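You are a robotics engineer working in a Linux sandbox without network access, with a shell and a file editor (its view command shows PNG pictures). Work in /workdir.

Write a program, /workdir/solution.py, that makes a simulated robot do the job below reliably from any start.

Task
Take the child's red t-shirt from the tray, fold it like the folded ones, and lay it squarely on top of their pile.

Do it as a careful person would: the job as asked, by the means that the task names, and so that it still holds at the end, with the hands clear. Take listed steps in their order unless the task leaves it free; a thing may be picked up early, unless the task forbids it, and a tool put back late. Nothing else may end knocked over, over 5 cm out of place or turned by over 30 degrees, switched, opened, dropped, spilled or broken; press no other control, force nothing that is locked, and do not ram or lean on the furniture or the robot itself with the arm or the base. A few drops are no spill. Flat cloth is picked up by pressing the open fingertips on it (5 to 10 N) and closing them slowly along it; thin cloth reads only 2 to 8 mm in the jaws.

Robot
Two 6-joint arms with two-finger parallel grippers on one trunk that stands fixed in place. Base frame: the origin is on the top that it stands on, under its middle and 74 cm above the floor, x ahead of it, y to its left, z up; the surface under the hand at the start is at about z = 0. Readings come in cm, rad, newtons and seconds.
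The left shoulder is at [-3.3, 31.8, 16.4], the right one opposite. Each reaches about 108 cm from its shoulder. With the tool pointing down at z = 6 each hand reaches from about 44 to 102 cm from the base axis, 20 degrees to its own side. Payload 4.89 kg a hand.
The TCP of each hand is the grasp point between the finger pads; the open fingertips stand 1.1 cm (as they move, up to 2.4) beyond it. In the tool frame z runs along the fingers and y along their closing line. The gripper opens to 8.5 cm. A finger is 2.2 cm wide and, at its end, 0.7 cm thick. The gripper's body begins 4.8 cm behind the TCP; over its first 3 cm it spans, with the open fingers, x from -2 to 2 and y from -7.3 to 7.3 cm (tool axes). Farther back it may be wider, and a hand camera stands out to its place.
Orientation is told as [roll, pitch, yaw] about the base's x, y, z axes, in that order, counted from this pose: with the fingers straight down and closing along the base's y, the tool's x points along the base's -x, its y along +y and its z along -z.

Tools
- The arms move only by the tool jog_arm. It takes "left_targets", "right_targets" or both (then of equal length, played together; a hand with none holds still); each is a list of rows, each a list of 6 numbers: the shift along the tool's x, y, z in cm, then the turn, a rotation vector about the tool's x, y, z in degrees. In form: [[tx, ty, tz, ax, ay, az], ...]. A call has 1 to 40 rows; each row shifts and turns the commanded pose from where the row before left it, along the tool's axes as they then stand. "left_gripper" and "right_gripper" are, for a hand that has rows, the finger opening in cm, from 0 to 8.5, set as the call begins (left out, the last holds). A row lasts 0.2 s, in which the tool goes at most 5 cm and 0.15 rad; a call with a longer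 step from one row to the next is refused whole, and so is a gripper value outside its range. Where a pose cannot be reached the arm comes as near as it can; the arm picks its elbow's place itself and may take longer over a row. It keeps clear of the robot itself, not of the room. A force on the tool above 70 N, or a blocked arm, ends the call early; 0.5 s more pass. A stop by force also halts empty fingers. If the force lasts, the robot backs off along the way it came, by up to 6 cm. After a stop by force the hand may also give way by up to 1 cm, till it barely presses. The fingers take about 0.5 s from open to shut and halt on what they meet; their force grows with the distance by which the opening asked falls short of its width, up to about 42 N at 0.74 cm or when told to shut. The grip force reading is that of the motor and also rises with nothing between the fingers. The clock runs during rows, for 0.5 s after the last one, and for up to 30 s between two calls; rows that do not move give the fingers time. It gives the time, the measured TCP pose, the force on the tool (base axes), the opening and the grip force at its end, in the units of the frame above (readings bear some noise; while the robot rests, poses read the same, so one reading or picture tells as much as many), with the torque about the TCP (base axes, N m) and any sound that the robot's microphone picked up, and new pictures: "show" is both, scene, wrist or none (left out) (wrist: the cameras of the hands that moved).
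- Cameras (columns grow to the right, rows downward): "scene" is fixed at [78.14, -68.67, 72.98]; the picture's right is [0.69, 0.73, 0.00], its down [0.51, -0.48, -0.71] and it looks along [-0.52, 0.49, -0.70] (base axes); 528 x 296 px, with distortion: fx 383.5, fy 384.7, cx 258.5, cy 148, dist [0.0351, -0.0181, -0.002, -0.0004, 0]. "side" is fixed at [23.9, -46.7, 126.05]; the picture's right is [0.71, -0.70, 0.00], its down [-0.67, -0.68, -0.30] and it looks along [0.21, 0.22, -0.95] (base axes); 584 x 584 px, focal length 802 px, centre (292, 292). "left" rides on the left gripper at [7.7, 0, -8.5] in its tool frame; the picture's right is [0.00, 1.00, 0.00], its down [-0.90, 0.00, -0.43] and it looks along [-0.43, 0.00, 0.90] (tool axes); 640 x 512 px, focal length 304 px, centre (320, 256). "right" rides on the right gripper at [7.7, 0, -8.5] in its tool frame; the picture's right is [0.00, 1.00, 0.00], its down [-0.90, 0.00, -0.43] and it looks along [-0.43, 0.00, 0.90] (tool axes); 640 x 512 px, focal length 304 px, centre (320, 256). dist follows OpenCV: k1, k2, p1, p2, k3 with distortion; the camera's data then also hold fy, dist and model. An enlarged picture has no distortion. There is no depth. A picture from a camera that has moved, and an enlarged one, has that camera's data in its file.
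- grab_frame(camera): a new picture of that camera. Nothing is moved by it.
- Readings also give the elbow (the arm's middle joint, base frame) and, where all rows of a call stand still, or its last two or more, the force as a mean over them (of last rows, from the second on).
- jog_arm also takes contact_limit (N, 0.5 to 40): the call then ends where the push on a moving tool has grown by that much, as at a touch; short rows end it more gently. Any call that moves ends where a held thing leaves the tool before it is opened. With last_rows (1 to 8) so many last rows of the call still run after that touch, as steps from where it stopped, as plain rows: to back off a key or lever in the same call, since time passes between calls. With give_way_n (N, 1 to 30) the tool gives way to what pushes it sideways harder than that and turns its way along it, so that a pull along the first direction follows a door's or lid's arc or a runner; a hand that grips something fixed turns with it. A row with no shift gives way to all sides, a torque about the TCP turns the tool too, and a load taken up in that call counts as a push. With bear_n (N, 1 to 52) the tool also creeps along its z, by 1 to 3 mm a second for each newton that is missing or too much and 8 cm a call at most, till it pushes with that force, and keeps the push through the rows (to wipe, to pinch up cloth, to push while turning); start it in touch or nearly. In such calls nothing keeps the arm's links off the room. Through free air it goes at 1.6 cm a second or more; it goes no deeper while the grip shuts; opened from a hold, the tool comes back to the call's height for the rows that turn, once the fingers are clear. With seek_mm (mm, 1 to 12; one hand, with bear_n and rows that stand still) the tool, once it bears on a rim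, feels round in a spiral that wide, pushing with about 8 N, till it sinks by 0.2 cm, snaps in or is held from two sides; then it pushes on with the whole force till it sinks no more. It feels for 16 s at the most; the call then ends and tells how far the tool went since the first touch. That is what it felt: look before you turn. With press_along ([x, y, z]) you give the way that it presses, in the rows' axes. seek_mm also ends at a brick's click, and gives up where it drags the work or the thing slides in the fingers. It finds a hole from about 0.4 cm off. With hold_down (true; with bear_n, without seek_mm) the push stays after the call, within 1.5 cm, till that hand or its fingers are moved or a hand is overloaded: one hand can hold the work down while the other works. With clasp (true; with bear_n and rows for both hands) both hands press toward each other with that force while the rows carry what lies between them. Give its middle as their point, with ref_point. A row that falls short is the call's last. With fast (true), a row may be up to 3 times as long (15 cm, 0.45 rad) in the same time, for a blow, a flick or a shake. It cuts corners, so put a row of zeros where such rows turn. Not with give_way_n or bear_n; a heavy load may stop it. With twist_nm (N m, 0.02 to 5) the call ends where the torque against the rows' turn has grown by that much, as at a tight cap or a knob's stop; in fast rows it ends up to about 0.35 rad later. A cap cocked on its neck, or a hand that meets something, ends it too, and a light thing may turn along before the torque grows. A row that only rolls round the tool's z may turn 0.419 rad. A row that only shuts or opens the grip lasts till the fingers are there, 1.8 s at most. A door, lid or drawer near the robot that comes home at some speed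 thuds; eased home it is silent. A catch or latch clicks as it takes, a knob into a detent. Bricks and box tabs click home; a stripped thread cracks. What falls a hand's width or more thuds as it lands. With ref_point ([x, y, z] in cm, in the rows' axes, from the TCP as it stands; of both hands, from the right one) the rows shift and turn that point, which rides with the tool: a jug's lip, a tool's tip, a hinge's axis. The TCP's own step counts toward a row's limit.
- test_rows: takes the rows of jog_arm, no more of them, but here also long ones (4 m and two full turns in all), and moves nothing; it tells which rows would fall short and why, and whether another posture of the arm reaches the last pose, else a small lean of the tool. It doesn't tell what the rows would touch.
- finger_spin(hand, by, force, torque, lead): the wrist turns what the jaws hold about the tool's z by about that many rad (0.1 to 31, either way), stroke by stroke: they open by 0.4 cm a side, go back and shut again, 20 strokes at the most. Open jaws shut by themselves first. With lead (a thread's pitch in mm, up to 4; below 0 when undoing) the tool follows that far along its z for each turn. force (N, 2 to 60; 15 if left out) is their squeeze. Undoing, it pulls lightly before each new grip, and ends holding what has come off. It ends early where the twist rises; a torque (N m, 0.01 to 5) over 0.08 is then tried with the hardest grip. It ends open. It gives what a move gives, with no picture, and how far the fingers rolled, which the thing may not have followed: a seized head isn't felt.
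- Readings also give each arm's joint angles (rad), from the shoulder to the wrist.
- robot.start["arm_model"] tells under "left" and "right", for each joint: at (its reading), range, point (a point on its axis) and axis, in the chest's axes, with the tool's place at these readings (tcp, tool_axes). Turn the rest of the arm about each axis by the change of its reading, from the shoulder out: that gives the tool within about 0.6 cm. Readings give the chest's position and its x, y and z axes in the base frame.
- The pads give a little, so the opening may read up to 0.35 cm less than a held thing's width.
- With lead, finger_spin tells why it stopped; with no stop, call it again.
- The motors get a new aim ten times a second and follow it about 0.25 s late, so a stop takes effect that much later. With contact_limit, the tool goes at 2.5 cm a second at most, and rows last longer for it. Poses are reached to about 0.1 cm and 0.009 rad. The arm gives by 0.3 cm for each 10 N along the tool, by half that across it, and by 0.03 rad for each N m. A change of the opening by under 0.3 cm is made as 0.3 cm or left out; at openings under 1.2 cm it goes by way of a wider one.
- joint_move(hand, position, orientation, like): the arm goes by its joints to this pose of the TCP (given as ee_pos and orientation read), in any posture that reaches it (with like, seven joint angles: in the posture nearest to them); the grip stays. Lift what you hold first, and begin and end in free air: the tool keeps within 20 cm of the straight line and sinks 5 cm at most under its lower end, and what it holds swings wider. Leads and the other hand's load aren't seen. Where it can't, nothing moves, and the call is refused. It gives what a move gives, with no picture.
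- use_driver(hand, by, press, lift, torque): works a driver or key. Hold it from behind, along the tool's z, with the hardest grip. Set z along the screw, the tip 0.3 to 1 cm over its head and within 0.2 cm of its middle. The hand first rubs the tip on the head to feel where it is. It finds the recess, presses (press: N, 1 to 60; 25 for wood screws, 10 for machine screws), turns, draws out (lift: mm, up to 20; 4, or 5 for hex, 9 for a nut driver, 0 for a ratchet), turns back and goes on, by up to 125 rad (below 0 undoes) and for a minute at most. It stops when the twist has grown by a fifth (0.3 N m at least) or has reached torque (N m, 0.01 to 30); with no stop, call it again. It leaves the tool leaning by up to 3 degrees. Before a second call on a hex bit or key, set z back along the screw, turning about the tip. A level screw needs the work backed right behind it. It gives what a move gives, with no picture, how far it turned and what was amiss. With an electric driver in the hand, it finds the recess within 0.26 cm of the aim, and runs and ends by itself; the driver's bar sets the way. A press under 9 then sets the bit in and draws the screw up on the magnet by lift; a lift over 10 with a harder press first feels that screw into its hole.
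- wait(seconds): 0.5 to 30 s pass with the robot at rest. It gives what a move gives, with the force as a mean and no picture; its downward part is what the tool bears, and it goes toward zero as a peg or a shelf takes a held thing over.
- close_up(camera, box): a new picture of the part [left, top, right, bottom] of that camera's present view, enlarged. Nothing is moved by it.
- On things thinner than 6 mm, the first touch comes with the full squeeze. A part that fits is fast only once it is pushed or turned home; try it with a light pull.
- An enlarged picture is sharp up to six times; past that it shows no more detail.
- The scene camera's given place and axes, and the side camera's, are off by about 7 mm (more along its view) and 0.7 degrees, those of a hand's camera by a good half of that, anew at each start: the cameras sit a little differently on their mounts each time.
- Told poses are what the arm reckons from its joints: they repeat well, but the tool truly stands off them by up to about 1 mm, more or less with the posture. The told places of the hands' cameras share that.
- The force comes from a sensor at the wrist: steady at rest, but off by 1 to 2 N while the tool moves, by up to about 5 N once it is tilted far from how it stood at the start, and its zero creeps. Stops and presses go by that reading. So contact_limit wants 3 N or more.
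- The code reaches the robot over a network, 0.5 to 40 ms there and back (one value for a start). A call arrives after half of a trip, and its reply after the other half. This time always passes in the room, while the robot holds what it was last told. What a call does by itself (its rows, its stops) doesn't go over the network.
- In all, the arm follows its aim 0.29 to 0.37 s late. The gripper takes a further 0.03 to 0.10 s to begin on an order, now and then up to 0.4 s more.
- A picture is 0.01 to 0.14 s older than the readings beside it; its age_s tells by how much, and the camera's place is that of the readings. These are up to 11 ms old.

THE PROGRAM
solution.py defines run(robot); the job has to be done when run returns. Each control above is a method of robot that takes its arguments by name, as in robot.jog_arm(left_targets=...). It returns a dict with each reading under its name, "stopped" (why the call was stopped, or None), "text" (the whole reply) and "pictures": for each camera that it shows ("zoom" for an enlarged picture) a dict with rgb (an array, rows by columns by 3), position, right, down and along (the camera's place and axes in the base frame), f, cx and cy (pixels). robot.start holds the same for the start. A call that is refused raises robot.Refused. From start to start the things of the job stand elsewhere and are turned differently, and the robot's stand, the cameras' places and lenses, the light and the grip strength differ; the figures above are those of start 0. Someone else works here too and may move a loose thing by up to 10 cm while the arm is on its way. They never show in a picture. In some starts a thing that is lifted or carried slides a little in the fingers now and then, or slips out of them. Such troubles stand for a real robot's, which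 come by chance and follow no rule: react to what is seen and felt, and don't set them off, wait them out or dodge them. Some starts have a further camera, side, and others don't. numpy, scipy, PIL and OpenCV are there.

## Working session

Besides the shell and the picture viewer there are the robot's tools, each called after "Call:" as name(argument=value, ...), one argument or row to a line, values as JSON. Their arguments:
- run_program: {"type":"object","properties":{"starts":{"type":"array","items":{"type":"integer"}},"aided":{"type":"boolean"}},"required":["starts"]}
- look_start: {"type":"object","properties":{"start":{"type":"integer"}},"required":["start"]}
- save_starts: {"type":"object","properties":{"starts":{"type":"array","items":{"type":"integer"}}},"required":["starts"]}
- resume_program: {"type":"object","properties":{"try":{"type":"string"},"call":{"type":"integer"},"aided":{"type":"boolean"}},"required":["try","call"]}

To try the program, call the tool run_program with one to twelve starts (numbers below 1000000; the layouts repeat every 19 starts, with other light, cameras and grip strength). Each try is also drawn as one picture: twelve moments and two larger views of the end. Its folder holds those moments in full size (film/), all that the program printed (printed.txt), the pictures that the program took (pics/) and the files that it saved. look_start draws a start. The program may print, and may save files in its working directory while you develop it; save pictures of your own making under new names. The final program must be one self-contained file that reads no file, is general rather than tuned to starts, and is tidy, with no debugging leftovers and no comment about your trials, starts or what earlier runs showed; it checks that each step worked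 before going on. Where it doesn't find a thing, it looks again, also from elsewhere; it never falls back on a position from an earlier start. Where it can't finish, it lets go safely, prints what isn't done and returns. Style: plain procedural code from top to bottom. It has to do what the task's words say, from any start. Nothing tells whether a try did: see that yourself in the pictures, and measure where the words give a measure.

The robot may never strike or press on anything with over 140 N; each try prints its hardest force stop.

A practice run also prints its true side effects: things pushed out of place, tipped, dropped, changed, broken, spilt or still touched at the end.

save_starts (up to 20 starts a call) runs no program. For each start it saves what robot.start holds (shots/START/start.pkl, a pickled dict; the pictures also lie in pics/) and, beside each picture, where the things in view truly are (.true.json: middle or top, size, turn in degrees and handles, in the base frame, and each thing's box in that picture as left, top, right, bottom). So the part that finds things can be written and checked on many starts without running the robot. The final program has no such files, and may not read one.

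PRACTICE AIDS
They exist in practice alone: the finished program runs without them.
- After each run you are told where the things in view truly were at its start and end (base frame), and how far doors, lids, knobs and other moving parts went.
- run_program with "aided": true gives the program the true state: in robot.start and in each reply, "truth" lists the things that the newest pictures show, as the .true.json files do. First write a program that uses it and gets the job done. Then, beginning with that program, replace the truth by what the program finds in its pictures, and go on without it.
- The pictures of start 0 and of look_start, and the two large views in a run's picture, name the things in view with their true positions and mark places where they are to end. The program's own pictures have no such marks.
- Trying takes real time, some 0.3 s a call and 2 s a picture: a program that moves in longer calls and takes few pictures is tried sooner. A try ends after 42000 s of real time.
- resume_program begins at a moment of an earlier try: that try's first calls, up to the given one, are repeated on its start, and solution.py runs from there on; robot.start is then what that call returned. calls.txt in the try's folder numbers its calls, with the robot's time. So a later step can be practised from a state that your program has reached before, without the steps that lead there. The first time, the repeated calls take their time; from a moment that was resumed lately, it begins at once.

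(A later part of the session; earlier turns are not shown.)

```bash
cd /workdir; ls dev; wc -l dev/*.py; cat dev/build.sh; cat dev/p1_arms.py
```

```text
__pycache__
build.sh
counter
data.py
fin.py
kin.py
lib0.py
lib1.py
mock.py
mont.py
ortho.py
p1_arms.py
p2_look.py
p35_shirt.py
p3_find.py
p4_plan.py
p5_steps.py
plan_view.py
reach.pkl
shirts.py
show.py
sub.py
worlds.pkl
x_cal.py
x_exp.py
x_gather.py
x_log.py
x_probe.py
    28 dev/data.py
    12 dev/fin.py
    68 dev/kin.py
   137 dev/lib0.py
   142 dev/lib1.py
    28 dev/mock.py
    15 dev/mont.py
    23 dev/ortho.py
   317 dev/p1_arms.py
   102 dev/p2_look.py
   101 dev/p35_shirt.py
   126 dev/p3_find.py
   331 dev/p4_plan.py
   303 dev/p5_steps.py
    25 dev/plan_view.py
     9 dev/shirts.py
    18 dev/show.py
     4 dev/sub.py
    18 dev/x_cal.py
   111 dev/x_exp.py
    32 dev/x_gather.py
    27 dev/x_log.py
    46 dev/x_probe.py
  2023 total
#!/bin/bash
# build.sh [extra files...]: concatenates the parts (+ extras) into solution.py
cd /workdir; cat dev/p1_*.py dev/p2_*.py dev/p3_*.py dev/p35_*.py dev/p4_*.py dev/p5_*.py "$@" > solution.py; python -m py_compile solution.py && wc -l solution.py
"""Take the red t-shirt from its tray, fold it and lay it on the pile of folded ones.

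The shirt is shaken out by its sleeves and laid flat on its face by its hem, with both hands. One
hand then folds the sides in and the hem up, and turns the bundle over onto the pile. All places
come from the hands' cameras. Lengths are in cm; angles are in rad unless they are called degrees.
"""
import functools
import itertools

import cv2
import numpy as np
from scipy import ndimage
from scipy.spatial import cKDTree
from scipy.spatial.transform import Rotation

HANDS = ("left", "right")
OTHER = {"left": "right", "right": "left"}
UP = np.array([0.0, 0.0, 1.0])

# The robot: two mirrored six-joint arms and the camera mast between them.
MIRROR = {"left": -1, "right": 1}
SHOULDER = {"left": np.array([6.0, 42.0, 16.4]), "right": np.array([6.0, -42.0, 16.4])}
UPPER_ARM, FOREARM, WRIST_OFFSET, WRIST, TOOL = 42.5, 39.2, 13.35, 10.0, 24.2
JOINT_LOW = np.array([-2.967, -1.658, 0.035, -1.152, 0.3, -3.054])
JOINT_HIGH = np.array([2.967, 1.955, 2.862, 4.765, 2.84, 3.054])
MAST = (np.array([[0.3, 0.0, 8.0], [0.0, 0.0, 0.0]]), np.array([[-17.0, 0.0, 82.0], [0.0, 0.0, 5.0]]),
        np.array([1.8, 5.4]))
LINK_RADII = np.array([7.6, 6.0, 5.0, 6.1, 4.3, 4.6, 4.1, 4.0, 1.9, 2.5, 1.4])
KEEP_OFF = 2.6
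TOOL_DOWN = np.diag([-1.0, 1.0, -1.0])
FINGERTIP = 2.4
CAMERA_PLACE = np.array([7.7, 0.0, -8.5])
CAMERA_AXES = np.array([[0.0, 1.0, 0.0], [-0.903, 0.0, -0.429], [-0.429, 0.0, 0.903]])
FOCAL, PICTURE_MIDDLE = 303.8, np.array([320.0, 256.0])
WIDE_OPEN = 8.5
TUCKED = np.array([0.0, -0.62, 2.0, 1.38, np.pi / 2, 0.0])
PARKED = np.array([-1.9, -0.3, 1.85, 1.55, np.pi / 2, 0.0])

# The things: the heights of the tray's rim and of the pile, how far the pile's board stands out under it,
# the hue from which on cloth counts as red, and the length and width of the flat shirt's body.
TRAY_RIM, PILE_HEIGHT, BOARD_MARGIN = 3.0, 5.0, 3.6
RED = 0.22
BODY = np.array([44.0, 32.0])
SLEEVE_SPAN = 42.0

# Planning: the step between tool orientations, the grid of the reach maps and the heights of a pinch.
NOTCH = np.radians(15)
REACH_HALF, REACH_CELL, REACH_LEVELS = 102, 3.0, np.linspace(0.5, 45.5, 4)
APPROACH = (16.0, 12.0, 8.0, 4.0, 0.4)
PINCH = len(APPROACH) - 1

# The bundle is pinched this far inside its fold, and the fold comes to lie this far beyond the fingertips.
BUNDLE_INSET, BUNDLE_LEAD = 3.2, 7.8

# The ways of laying the shirt down with two hands, in a frame at the end of the stroke: the corners of the
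# stroke (along, height), one side of the outlines that the body and the sleeves come to lie on, and the
# places that both hands, or one of them, must be able to pinch afterwards.
STROKES = {
    "sleeves": {"way": [(-30, 42), (-30, 31.5)], "choices": 12, "both": [(-28, 14)], "either": [],
                "body": [(1, 0), (1, 16), (-30, 16), (-30, 0)], "sleeves": [(0, 22), (-5, 20)]},
    "hem": {"way": [(-41, 44), (-34, 38)], "choices": 12, "both": [], "either": [(0, 15), (-30, 18), (-30, 0), (0, 0)],
            "body": [(2.5, 0), (2.5, 16), (-37, 16), (-42, 6), (-42, 0)], "sleeves": [(-25, 20), (-29, 22), (-33, 21)]},
    "relay": {"way": [(-12, 42), (-12, 31.5)], "choices": 40, "both": [(0, -21)], "either": [],
              "body": [(3, 0), (3, 16), (-14, 16), (-14, 0)], "sleeves": []},
}

# What is known at the moment: the robot, its last readings and what it has seen.
world = {}


class Setback(Exception):
    """A step did not work out."""


# ---------------------------------------------------------------- geometry

def unit(vector):
    return vector / np.linalg.norm(vector, axis=-1, keepdims=True)


def length(vector):
    return np.linalg.norm(vector, axis=-1)


def dot(a, b):
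    return np.einsum("...i,...i->...", a, b)


def wrap(angle):
    return (angle + np.pi) % (2 * np.pi) - np.pi


def heading(vector):
    return np.arctan2(vector[..., 1], vector[..., 0])


def direction(angle):
    return np.stack([np.cos(angle), np.sin(angle)], -1)


def leftward(vector):
    return np.stack([-vector[..., 1], vector[..., 0]], -1)


def raised(xy, z):
    xy = np.asarray(xy, float)
    return np.concatenate([xy, np.broadcast_to(np.asarray(z, float)[..., None], xy.shape[:-1] + (1,))], -1)


def subdivide(rows, counts):
    """The rows, with the step to each next one cut into so many equal parts."""
    parts = [np.linspace(a, b, int(n) + 1)[1:] for a, b, n in zip(rows, rows[1:], counts)]
    return np.concatenate([np.asarray(rows)[:1]] + parts)


def pick(capsules, index):
    starts, ends, radii = capsules
    return starts[..., index, :], ends[..., index, :], radii[index]


def gap(first, second):
    """The least distance between two sets of capsules (starts, ends, radii)."""
    u, v = (first[1] - first[0])[..., :, None, :], (second[1] - second[0])[..., None, :, :]
    w = first[0][..., :, None, :] - second[0][..., None, :, :]
    uu, vv, uv, uw, vw = dot(u, u), dot(v, v), dot(u, v), dot(u, w), dot(v, w)
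    s = np.clip((uv * vw - vv * uw) / np.maximum(uu * vv - uv * uv, 1e-9), 0, 1)
    t = np.clip((uv * s + vw) / vv, 0, 1)
    s = np.clip((uv * t - uw) / uu, 0, 1)
    squared = dot(w, w) + s * (s * uu + 2 * uw) + t * (t * vv - 2 * vw) - 2 * s * t * uv
    return (np.sqrt(np.maximum(squared, 0)) - first[2][:, None] - second[2]).min((-1, -2))


# ---------------------------------------------------------------- the arms

def arm_plane(hand, pan):
    """The level directions along the arm and toward the side on which its wrist is set off."""
    out = raised(direction(MIRROR[hand] * pan), 0)
    return out, MIRROR[hand] * np.cross(UP, out)


def skeleton(hand, q):
    """The elbow, the wrist's points, the TCP, the tool's axes and the arm's side at joint angles q."""
    out, side = arm_plane(hand, q[..., 0])
    lift, bend, pitch, swing, spin = (q[..., i, None] for i in range(1, 6))
    elbow = SHOULDER[hand] + UPPER_ARM * (np.sin(lift) * out + np.cos(lift) * UP)
    wrist = elbow + FOREARM * (np.sin(lift + bend) * out + np.cos(lift + bend) * UP)
    droop = lift + bend - pitch
    link = np.cos(droop) * out - np.sin(droop) * UP
    z = np.cos(swing) * side - np.sin(swing) * (np.cos(droop) * UP + np.sin(droop) * out)
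    x = -np.cos(spin) * link - MIRROR[hand] * np.sin(spin) * np.cross(z, link)
    knee = wrist + WRIST_OFFSET * side
    root = knee + WRIST * link
    return elbow, wrist, knee, root, root + TOOL * z, np.stack([x, np.cross(z, x), z], -1), side


def tool_pose(hand, q):
    return skeleton(hand, q)[4:6]


def joints_for(hand, tcp, axes):
    """The joint angles for a pose of the tool; NaN where it is out of reach."""
    x, z = axes[..., 0], axes[..., 2]
    root = tcp - TOOL * z - SHOULDER[hand]
    with np.errstate(invalid="ignore", divide="ignore"):
        pan = wrap(MIRROR[hand] * heading(root) - np.arcsin(WRIST_OFFSET / length(root[..., :2])))
        out, side = arm_plane(hand, pan)
        droop = np.arctan2(-dot(z, out), -z[..., 2])
        link = np.cos(droop)[..., None] * out - np.sin(droop)[..., None] * UP
        reach, rise = dot(root - WRIST * link, out), (root - WRIST * link)[..., 2]
        bend = np.arccos((reach ** 2 + rise ** 2 - UPPER_ARM ** 2 - FOREARM ** 2) / (2 * UPPER_ARM * FOREARM))
        lift = np.arctan2(reach, rise) - np.arctan2(FOREARM * np.sin(bend), UPPER_ARM + FOREARM * np.cos(bend))
        spin = MIRROR[hand] * np.arctan2(-dot(np.cross(z, link), x), -dot(link, x))
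        pitch = wrap(lift + bend - droop - 1.8) + 1.8
        return np.stack([pan, lift, bend, pitch, np.arccos(dot(z, side)), spin], -1)


def links(hand, q):
    """The arm as capsules: foot, shoulder, upper arm, elbow, forearm, wrist (3), camera, knuckles, tips."""
    elbow, wrist, knee, root, tcp, axes, side = skeleton(hand, q)
    x, y, z = np.moveaxis(axes, -1, 0)
    shoulder = np.broadcast_to(SHOULDER[hand], tcp.shape)
    ends = [(shoulder * [1, 1, 0], shoulder + UP), (shoulder, shoulder + 14.1 * side),
            (shoulder + 13.9 * side, elbow + 13.9 * side), (elbow + 15.7 * side, elbow - side),
            (elbow + 0.7 * side, wrist + 0.7 * side), (wrist - 1.6 * side, knee),
            (knee + 0.24 * (knee - root), root), (root - 2.1 * z, tcp - 9 * z),
            (tcp - 12 * z + 4 * x, tcp - 10.5 * z + 8.2 * x),
            (tcp - 6 * z - 5 * y, tcp - 6 * z + 5 * y), (tcp - 4.2 * y, tcp + 4.2 * y)]
    return np.stack([a for a, _ in ends], -2), np.stack([b for _, b in ends], -2), LINK_RADII


def clearance(hand, q, other_q=None):
    """How far the arm is from its limits, the table, the robot's body and the other arm."""
    arm = links(hand, q)
    moving, wrist = pick(arm, slice(2, None)), pick(arm, slice(5, None))
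    lowest = np.minimum(arm[0], arm[1])[..., 2] - LINK_RADII
    room = [gap(wrist, pick(arm, slice(0, 3))) - KEEP_OFF, gap(moving, MAST) - KEEP_OFF,
            lowest[..., 2:9].min(-1) - 5.5, lowest[..., 9] - 1,
            40 * (np.minimum(q - JOINT_LOW, JOINT_HIGH - q).min(-1) - 0.02), 20 * (q[..., 2] - 0.22)]
    if other_q is not None:
        room.append(gap(moving, links(OTHER[hand], other_q)) - KEEP_OFF)
    return np.nan_to_num(np.min(room, 0), nan=-99)


def crowding(room):
    """What it costs to have so little clearance."""
    return 0.5 * np.clip(3 - room, 0, None) ** 2 + 100 * (room < 0)


def leaning(closing, side, ahead, twist):
    """Tool axes for jaws that close along a heading, leant across and along that line, then twisted."""
    angles = np.stack(np.broadcast_arrays(side, ahead, closing + twist - np.pi / 2), -1)
    turn = Rotation.from_euler("yxz", angles.reshape(-1, 3)).as_matrix()
    return turn.reshape(angles.shape[:-1] + (3, 3)) @ TOOL_DOWN


def pose(hand):
    reading = world["reading"]
    turn = Rotation.from_euler("xyz", reading[hand + "_orientation"]).as_matrix()
    return np.array(reading[hand + "_ee_pos"], float), turn @ TOOL_DOWN


def joints(hand):
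    return np.delete(world["reading"][hand + "_joint angles"], 2)


def jog(rows, grip=None, **options):
    """One call of jog_arm with rows for each hand that is named."""
    for hand, targets in rows.items():
        options[hand + "_targets"] = np.asarray(targets, float).tolist()
        if grip is not None:
            options[hand + "_gripper"] = float(grip)
    world["reading"] = world["robot"].jog_arm(**options)
    return world["reading"]["stopped"]


def stay(hands, rows, grip=None, **options):
    return jog({hand: np.zeros((rows, 6)) for hand in hands}, grip, **options)


def follow(paths, step=4.5, grip=None, **options):
    """Move the hands together through their lists of poses."""
    paths = {hand: [pose(hand)] + list(path) for hand, path in paths.items()}
    rows = {hand: [] for hand in paths}
    for leg in range(len(next(iter(paths.values()))) - 1):
        moves = {}
        for hand, path in paths.items():
            (start, axes), (end, end_axes) = path[leg:leg + 2]
            moves[hand] = end - start, axes, Rotation.from_matrix(axes.T @ end_axes).as_rotvec()
        count = int(max(max(length(shift) / step, length(turn) / 0.145) for shift, _, turn in moves.values())) + 1
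        for (hand, (shift, axes, turn)), k in itertools.product(moves.items(), range(count)):
            axes = axes @ Rotation.from_rotvec(turn * k / count).as_matrix()
            rows[hand].append(np.r_[axes.T @ shift, np.degrees(turn)] / count)
    for first in range(0, len(next(iter(rows.values()))), 40):
        stopped = jog({hand: part[first:first + 40] for hand, part in rows.items()}, grip, **options)
        if stopped or "out of reach" in world["reading"]["text"]:
            break
    for hand, path in paths.items():
        if length(pose(hand)[0] - path[-1][0]) > 1.5 and not (stopped and "contact_limit" in options):
            raise Setback(f"the {hand} hand did not get where it was to go ({stopped or 'out of reach'})")


def poses(ways, part=slice(None)):
    """The lists of poses for this part of the hands' ways, which are given in joint angles."""
    return {hand: list(zip(*tool_pose(hand, way[part]))) for hand, way in ways.items()}


def free_route(hand, start, goal, other):
    """Joint angles along a clear way past the other arm, direct or by way of the tucked arm; else None."""
    if np.abs(goal - start).max() < 0.01:
        return np.array([start])
    floor = min(tool_pose(hand, np.array([start, goal]))[0][:, 2].min() - 1.5, 20)
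    needed = min(clearance(hand, start, other) - 0.2, max(clearance(hand, goal, other), 0) - 0.2, 1.5)
    if clearance(hand, goal, other) < needed:
        return None
    tucked = np.array([TUCKED + q * [1, 0, 0, 0, 0, 1] for q in (start, goal)])
    shares, best = np.linspace(0, 1, 6), None
    ways = [[start, start + a * (tucked[0] - start), goal + b * (tucked[1] - goal), goal]
            for a, b in itertools.product(shares, shares)]
    random = np.random.default_rng(0)
    detours = [[start, *(tucked + random.uniform(0, 0.9, (2, 1)) ** 2 * ([start, goal] - tucked) + shift), goal]
               for shift in random.normal(size=(200, 2, 6)) * [0.4, 0.15, 0.2, 0.3, 0.3, 0.4]]
    for batch in (ways, detours):
        for way in map(np.array, batch):
            steps = np.abs(np.diff(way, axis=0)).max(1)
            if best is None or steps.sum() < best[0]:
                route = subdivide(way, np.ceil(steps / 0.05))
                if clearance(hand, route, other).min() >= needed and tool_pose(hand, route)[0][:, 2].min() >= floor:
                    best = steps.sum(), route
        if best:
            return best[1]
    return None


def even_rows(hand, route):
    """The route thinned out to poses that are one full row apart."""
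    fine = subdivide(route, np.full(len(route) - 1, 4))
    tcp, axes = tool_pose(hand, fine)
    turns = Rotation.from_matrix(np.swapaxes(axes[:-1], 1, 2) @ axes[1:]).magnitude()
    effort = np.r_[0, np.cumsum(np.maximum(length(np.diff(tcp, axis=0)) / 4.3, turns / 0.138) + 1e-6)]
    marks = np.linspace(0, effort[-1], int(effort[-1]) + 2)[1:]
    return np.stack([np.interp(marks, effort, angle) for angle in fine.T], -1)


def travel(goals):
    """Take both empty hands to their joint angles, one by one. One arm may first have to wait aside."""
    now = {hand: joints(hand) for hand in HANDS}
    asides = [goals] + [dict.fromkeys(HANDS, TUCKED + [pan, 0, 0, 0, 0, 0]) for pan in (-1.9, -1.0, -2.6, 0.0)]
    for aside, (first, second) in itertools.product(asides, itertools.permutations(HANDS)):
        legs = [(first, now[first], aside[first], now[second]), (second, now[second], goals[second], aside[first]),
                (first, aside[first], goals[first], goals[second])]
        routes = list(itertools.takewhile(lambda route: route is not None, itertools.starmap(free_route, legs)))
        if len(routes) == len(legs):
            for (hand, *_), route in zip(legs, routes):
                if len(route) > 1:
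                    follow(poses({hand: even_rows(hand, route)}), grip=WIDE_OPEN)
            return
    raise Setback("the arms have no clear way")
```

```bash
cd /workdir; cat dev/p2_look.py; cat dev/p3_find.py
```

```text
# ---------------------------------------------------------------- looking

def camera_pose(tcp, axes):
    return tcp + axes @ CAMERA_PLACE, CAMERA_AXES @ np.swapaxes(axes, -1, -2)


def to_pixels(eye, axes, points, focal=FOCAL, middle=PICTURE_MIDDLE):
    local = (points - eye[..., None, :]) @ np.swapaxes(axes, -1, -2)
    return focal * local[..., :2] / np.maximum(local[..., 2:], 1e-3) + middle


def in_sight(hand, q, other_q, points):
    """Which of the points the hand's camera sees, past its fingers, the arms and the mast."""
    eye, axes = camera_pose(*tool_pose(hand, q))
    column, row = np.moveaxis(to_pixels(eye, axes, points), -1, 0)
    aside = np.abs(column - PICTURE_MIDDLE[0])
    seen = (aside < 315) & (row > 4) & ((row < 296) | (aside < 80) & (row < 440))
    rays = (*np.broadcast_arrays(eye[..., None, None, :], points[:, None, :]), np.zeros(1))
    for starts, ends, radii in (pick(links(hand, q), slice(0, 6)), links(OTHER[hand], other_q), MAST):
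        seen &= gap(rays, (starts[..., None, :, :], ends[..., None, :, :], radii)) > 0
    return seen


def shown(view, places, z=0.0):
    return in_sight(view["hand"], view["q"], view["other_q"], raised(places, z))


def sample(view, layer, places, z=0.0):
    """The values of one of the view's layers at these places."""
    pixels = to_pixels(view["eye"], view["axes"], raised(places, z), *view["lens"])
    return ndimage.map_coordinates(view[layer], np.moveaxis(pixels[..., ::-1], -1, 0), order=1, mode="nearest")


def take_picture(hand, close_up_of=None):
    """A picture with its camera's place. Its hue is high on red, low on yellow and near 0 on wood or white."""
    if close_up_of is None:
        picture = world["robot"].grab_frame(camera=hand)["pictures"][hand]
    else:
        middle = to_pixels(*camera_pose(*pose(hand)), close_up_of[None])[0].clip(80, 2 * PICTURE_MIDDLE - 81)
        box = np.r_[middle - 80, middle + 80].astype(int).tolist()
        picture = world["robot"].close_up(camera=hand, box=box)["pictures"]["zoom"]
    axes = np.array([picture["right"], picture["down"], picture["along"]], float)
    red, green, blue = np.moveaxis(cv2.GaussianBlur(picture["rgb"].astype("f4"), (0, 0), 0.8) + 4, -1, 0)
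    return {"hue": np.log(red * blue / green ** 2), "warmth": np.log(red / blue), "brown": red - blue,
            "light": np.log(red * green * blue) / 3, "eye": picture["position"] + world["offsets"][hand] @ axes, "axes": axes,
            "lens": (picture["f"], np.array([picture["cx"], picture["cy"]])),
            "hand": hand, "q": joints(hand), "other_q": joints(OTHER[hand])}


def calibrate(hand):
    """Note how far the hand's camera sits off its told place, from two pictures that are half a turn apart."""
    eye = np.array([32.0, -8.0 * MIRROR[hand], 52.0])
    axes = leaning(np.arange(16) * np.pi / 8, np.arcsin(-CAMERA_AXES[2, 0]), 0, 0)
    q = joints_for(hand, eye - axes @ CAMERA_PLACE, axes).reshape(2, 8, 6)
    cost = np.nan_to_num(crowding(clearance(hand, q, PARKED)) + np.abs(q[..., 5]), nan=999).sum(0)
    views = []
    for goal in q[:, cost.argmin()]:
        travel({hand: goal, OTHER[hand]: PARKED})
        views.append(take_picture(hand))
    lights = [sample(view, "light", square(eye[:2], 16, 0.2)) for view in views]
    details = [ndimage.gaussian_filter(light, 1) - ndimage.gaussian_filter(light, 6) for light in lights]
    fits = cv2.matchTemplate(details[1], details[0][20:-20, 20:-20], cv2.TM_CCOEFF_NORMED)
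    shift = 0.2 * (np.array(np.unravel_index(fits.argmax(), fits.shape)) - 20)
    print("   calibrate", hand, (shift / 2).round(2), fits.max().round(2))  # DEV
    if fits.max() > 0.25:
        world["offsets"][hand] = views[0]["axes"] @ raised(shift / 2, 0)


def look(places, avoid=(), heights=(46, 54, 62)):
    """Take a picture of these places from as straight above as can be, and not from the places to avoid."""
    middle = (places.min(0) + places.max(0)) / 2
    offsets = [radius * direction(angle) for radius in (9, 18, 30, 45) for angle in np.arange(8) * np.pi / 4]
    eyes = np.array([raised(middle + offset, z) for offset in [0] + offsets for z in heights])
    aims = unit(raised(middle, 0) - eyes)
    slants = Rotation.from_rotvec(np.cross(-UP, aims) / np.sinc(np.arccos(-aims[:, 2:]) / np.pi)).as_matrix()
    rolls = leaning(np.arange(16) * np.pi / 8, 0.2, 0, 0)
    axes = (slants[:, None] @ rolls).reshape(-1, 3, 3)
    eyes = eyes.repeat(len(rolls), 0)
    slant_cost = 14 * (length(eyes[:, :2] - middle) / eyes[:, 2]) ** 2 + 0.03 * eyes[:, 2]
    slant_cost += sum(20 * (length(eyes - eye) < 14) for eye in avoid)
    choices = []
    for hand in HANDS:
        q = joints_for(hand, eyes - axes @ CAMERA_PLACE, axes)
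        for other_q in (joints(OTHER[hand]), PARKED):
            cost = slant_cost + crowding(clearance(hand, q, other_q)) + 0.8 * np.abs(q - joints(hand)).max(1)
            cost += 0.8 * np.abs(other_q - joints(OTHER[hand])).max()
            fit = np.flatnonzero(cost < 100)
            cost = cost[fit] + 60 * (~in_sight(hand, q[fit], other_q, raised(places, 0))).mean(1)
            choices += [(cost[k], hand, q[fit[k]], other_q) for k in np.argsort(cost)[:1]]
    if not choices:
        raise Setback("no camera can be brought to look")
    _, hand, q, other_q = min(choices, key=lambda choice: choice[0])
    travel({hand: q, OTHER[hand]: other_q})
    return take_picture(hand)


def disc(middle, radius):
    """Some places that stand for a round patch."""
    return middle + np.concatenate([share * radius * direction(np.arange(count) * 2 * np.pi / count)
                                    for share, count in ((0, 1), (0.55, 7), (1, 16))])


# ---------------------------------------------------------------- finding the table, the tray and the pile

def frame(middle, along, size=(0.0, 0.0)):
    """A level frame or box. Its first coordinate runs along, its second one to the left of that."""
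    along = unit(np.asarray(along, float))
    return {"middle": np.asarray(middle, float), "along": along, "axes": np.array([along, leftward(along)]),
            "size": np.asarray(size, float)}


def to_frame(box, places):
    return (places - box["middle"]) @ box["axes"].T


def from_frame(box, local):
    return box["middle"] + np.asarray(local, float) @ box["axes"]


def depth_in(box, places):
    """How far the places are inside the box; below 0 outside it."""
    return (box["size"] / 2 - np.abs(to_frame(box, places))).min(-1)


def turned(box, toward):
    """The same box, with the one of its four directions that points most nearly this way as its first."""
    quarters = int(np.rint(wrap(heading(toward) - heading(box["along"])) / (np.pi / 2)))
    return frame(box["middle"], direction(heading(box["along"]) + quarters * np.pi / 2), np.roll(box["size"], quarters))


def square(middle, half, cell):
    """A square grid of places."""
    marks = np.arange(-half, half + cell / 2, cell)
    return middle + np.stack(np.meshgrid(marks, marks, indexing="ij"), -1)


def fit_box(places, scores, seed, cell):
    """The rectangle round the seed in which the scores of the places have the greatest sum."""
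    jitter = np.random.default_rng(0).uniform(-0.5, 0.5, (scores.size, 2))
    cells, scores = (places.reshape(-1, 2) - seed) / cell + jitter, scores.ravel()
    zero = int(length(cells).max()) + 2
    best = -np.inf, None
    for angle in np.radians(np.arange(90)):
        box = frame(seed, direction(angle))
        bins = (cells @ box["axes"].T + zero).astype(int)
        bounds = np.full((2, 2), zero) + [-(zero // 8), zero // 8]
        for axis in (0, 1, 0, 1):
            between = (bins[:, 1 - axis] > bounds[1 - axis, 0]) & (bins[:, 1 - axis] <= bounds[1 - axis, 1])
            total = np.cumsum(np.bincount(bins[between, axis], scores[between], 2 * zero))
            bounds[axis] = total[:zero].argmin(), zero + total[zero:].argmax()
        gain = total[bounds[1, 1]] - total[bounds[1, 0]]
        if gain > best[0]:
            edges = (bounds + 1 - zero) * cell
            best = gain, frame(from_frame(box, edges.mean(1)), box["along"], edges[:, 1] - edges[:, 0])
    return best[1]


def find_table(views):
    """The table's top: the rectangle that is as brown as the wood on which the robot stands."""
    places = square(0, 110, 1.0).reshape(-1, 2)
    stand = (np.abs(places[:, 0] - 6) < 16) & (np.abs(places[:, 1]) < 34)
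    brown = np.full(len(places), -np.inf)
    for view in views:
        seen = shown(view, places) & (length(places - view["eye"][:2]) < 85)
        if (seen & stand).sum() > 100:
            values = sample(view, "brown", places)
            brown[seen] = np.maximum(brown, values / np.median(values[seen & stand]))[seen]
    known = np.isfinite(brown)
    if not known.any():
        raise Setback("the table is not to be seen")
    divide = (1 + np.percentile(brown[known], 20)) / 2
    return fit_box(places, np.where(known, np.clip(5 * (brown - divide), -1, 1), -0.02), np.zeros(2), 1.0)


def find_patch(views, sign, z):
    """The middle of the largest red (sign 1) or yellow (sign -1) patch on the table; else None."""
    places = square(0, 110, 1.0)
    on_table = depth_in(world["table"], places) > 0
    best = 60, None
    for view in views:
        mask = on_table & (sign * sample(view, "hue", places, z) > 0.27)
        mask[mask] = shown(view, places[mask], z)
        labels, count = ndimage.label(ndimage.binary_opening(mask, iterations=2))
        for label in range(1, count + 1):
            if (labels == label).sum() > best[0]:
                best = (labels == label).sum(), places[labels == label].mean(0)
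    return best[1]


def find_tray(view, seed):
    """The tray's rim: the box round the seed that is paler than the wood next to it; else None."""
    places = square(seed, 30, 0.5)
    known = depth_in(world["table"], places) > 0
    known[known] = shown(view, places[known], TRAY_RIM)
    tan = sample(view, "warmth", places, TRAY_RIM) - 0.2 * sample(view, "light", places, TRAY_RIM)
    red, away = sample(view, "hue", places, TRAY_RIM) > 0.15, length(places - seed)
    inner, outer = tan[known & ~red & (away < 12)], tan[known & ~red & (away > 22)]
    if min(len(inner), len(outer)) < 100 or np.median(outer) - np.median(inner) < 0.08:
        return None
    tan = np.where(red & (away < 15), np.median(inner), np.where(known, tan, np.median(outer)))
    return fit_box(places, ndimage.gaussian_filter(tan, 7) - tan - 0.01, seed, 0.5)


def seams(view, places, z):
    """How strongly fine dark lines show at the places of a grid with cells of 0.2 cm."""
    light = sample(view, "light", places, z)
    return ndimage.gaussian_filter(ndimage.grey_closing(light, size=7) - light, 1)


def find_pile(view):
    """The top shirt of the pile, pointing from its collar to its folded end; None if it is not in sight."""
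    z = PILE_HEIGHT - 0.4
    seed = find_patch([view], -1, z)
    if seed is None:
        return None
    places = square(seed, 20, 0.25)
    hue = sample(view, "hue", places, z)
    divide = (np.median(hue[length(places - seed) < 6]) + np.median(hue[length(places - seed) > 17])) / 2
    box = fit_box(places, np.clip(12 * (divide - hue), -1, 1), seed, 0.25)
    if not shown(view, from_frame(box, square(0, 0.5, 0.25).reshape(-1, 2) * box["size"]), z).all():
        return None
    ends = [turned(box, direction(heading(box["along"]) + quarter * np.pi / 2)) for quarter in range(4)]
    box = max(ends, key=lambda end: seams(view, from_frame(
        end, square([4.6 - end["size"][0] / 2, 0], 3.2, 0.2)), z).mean())
    collar, rounding = 0.9, 0.9
    return frame(from_frame(box, (-collar / 2, 0)), box["along"], box["size"] + (collar + rounding, rounding))
```

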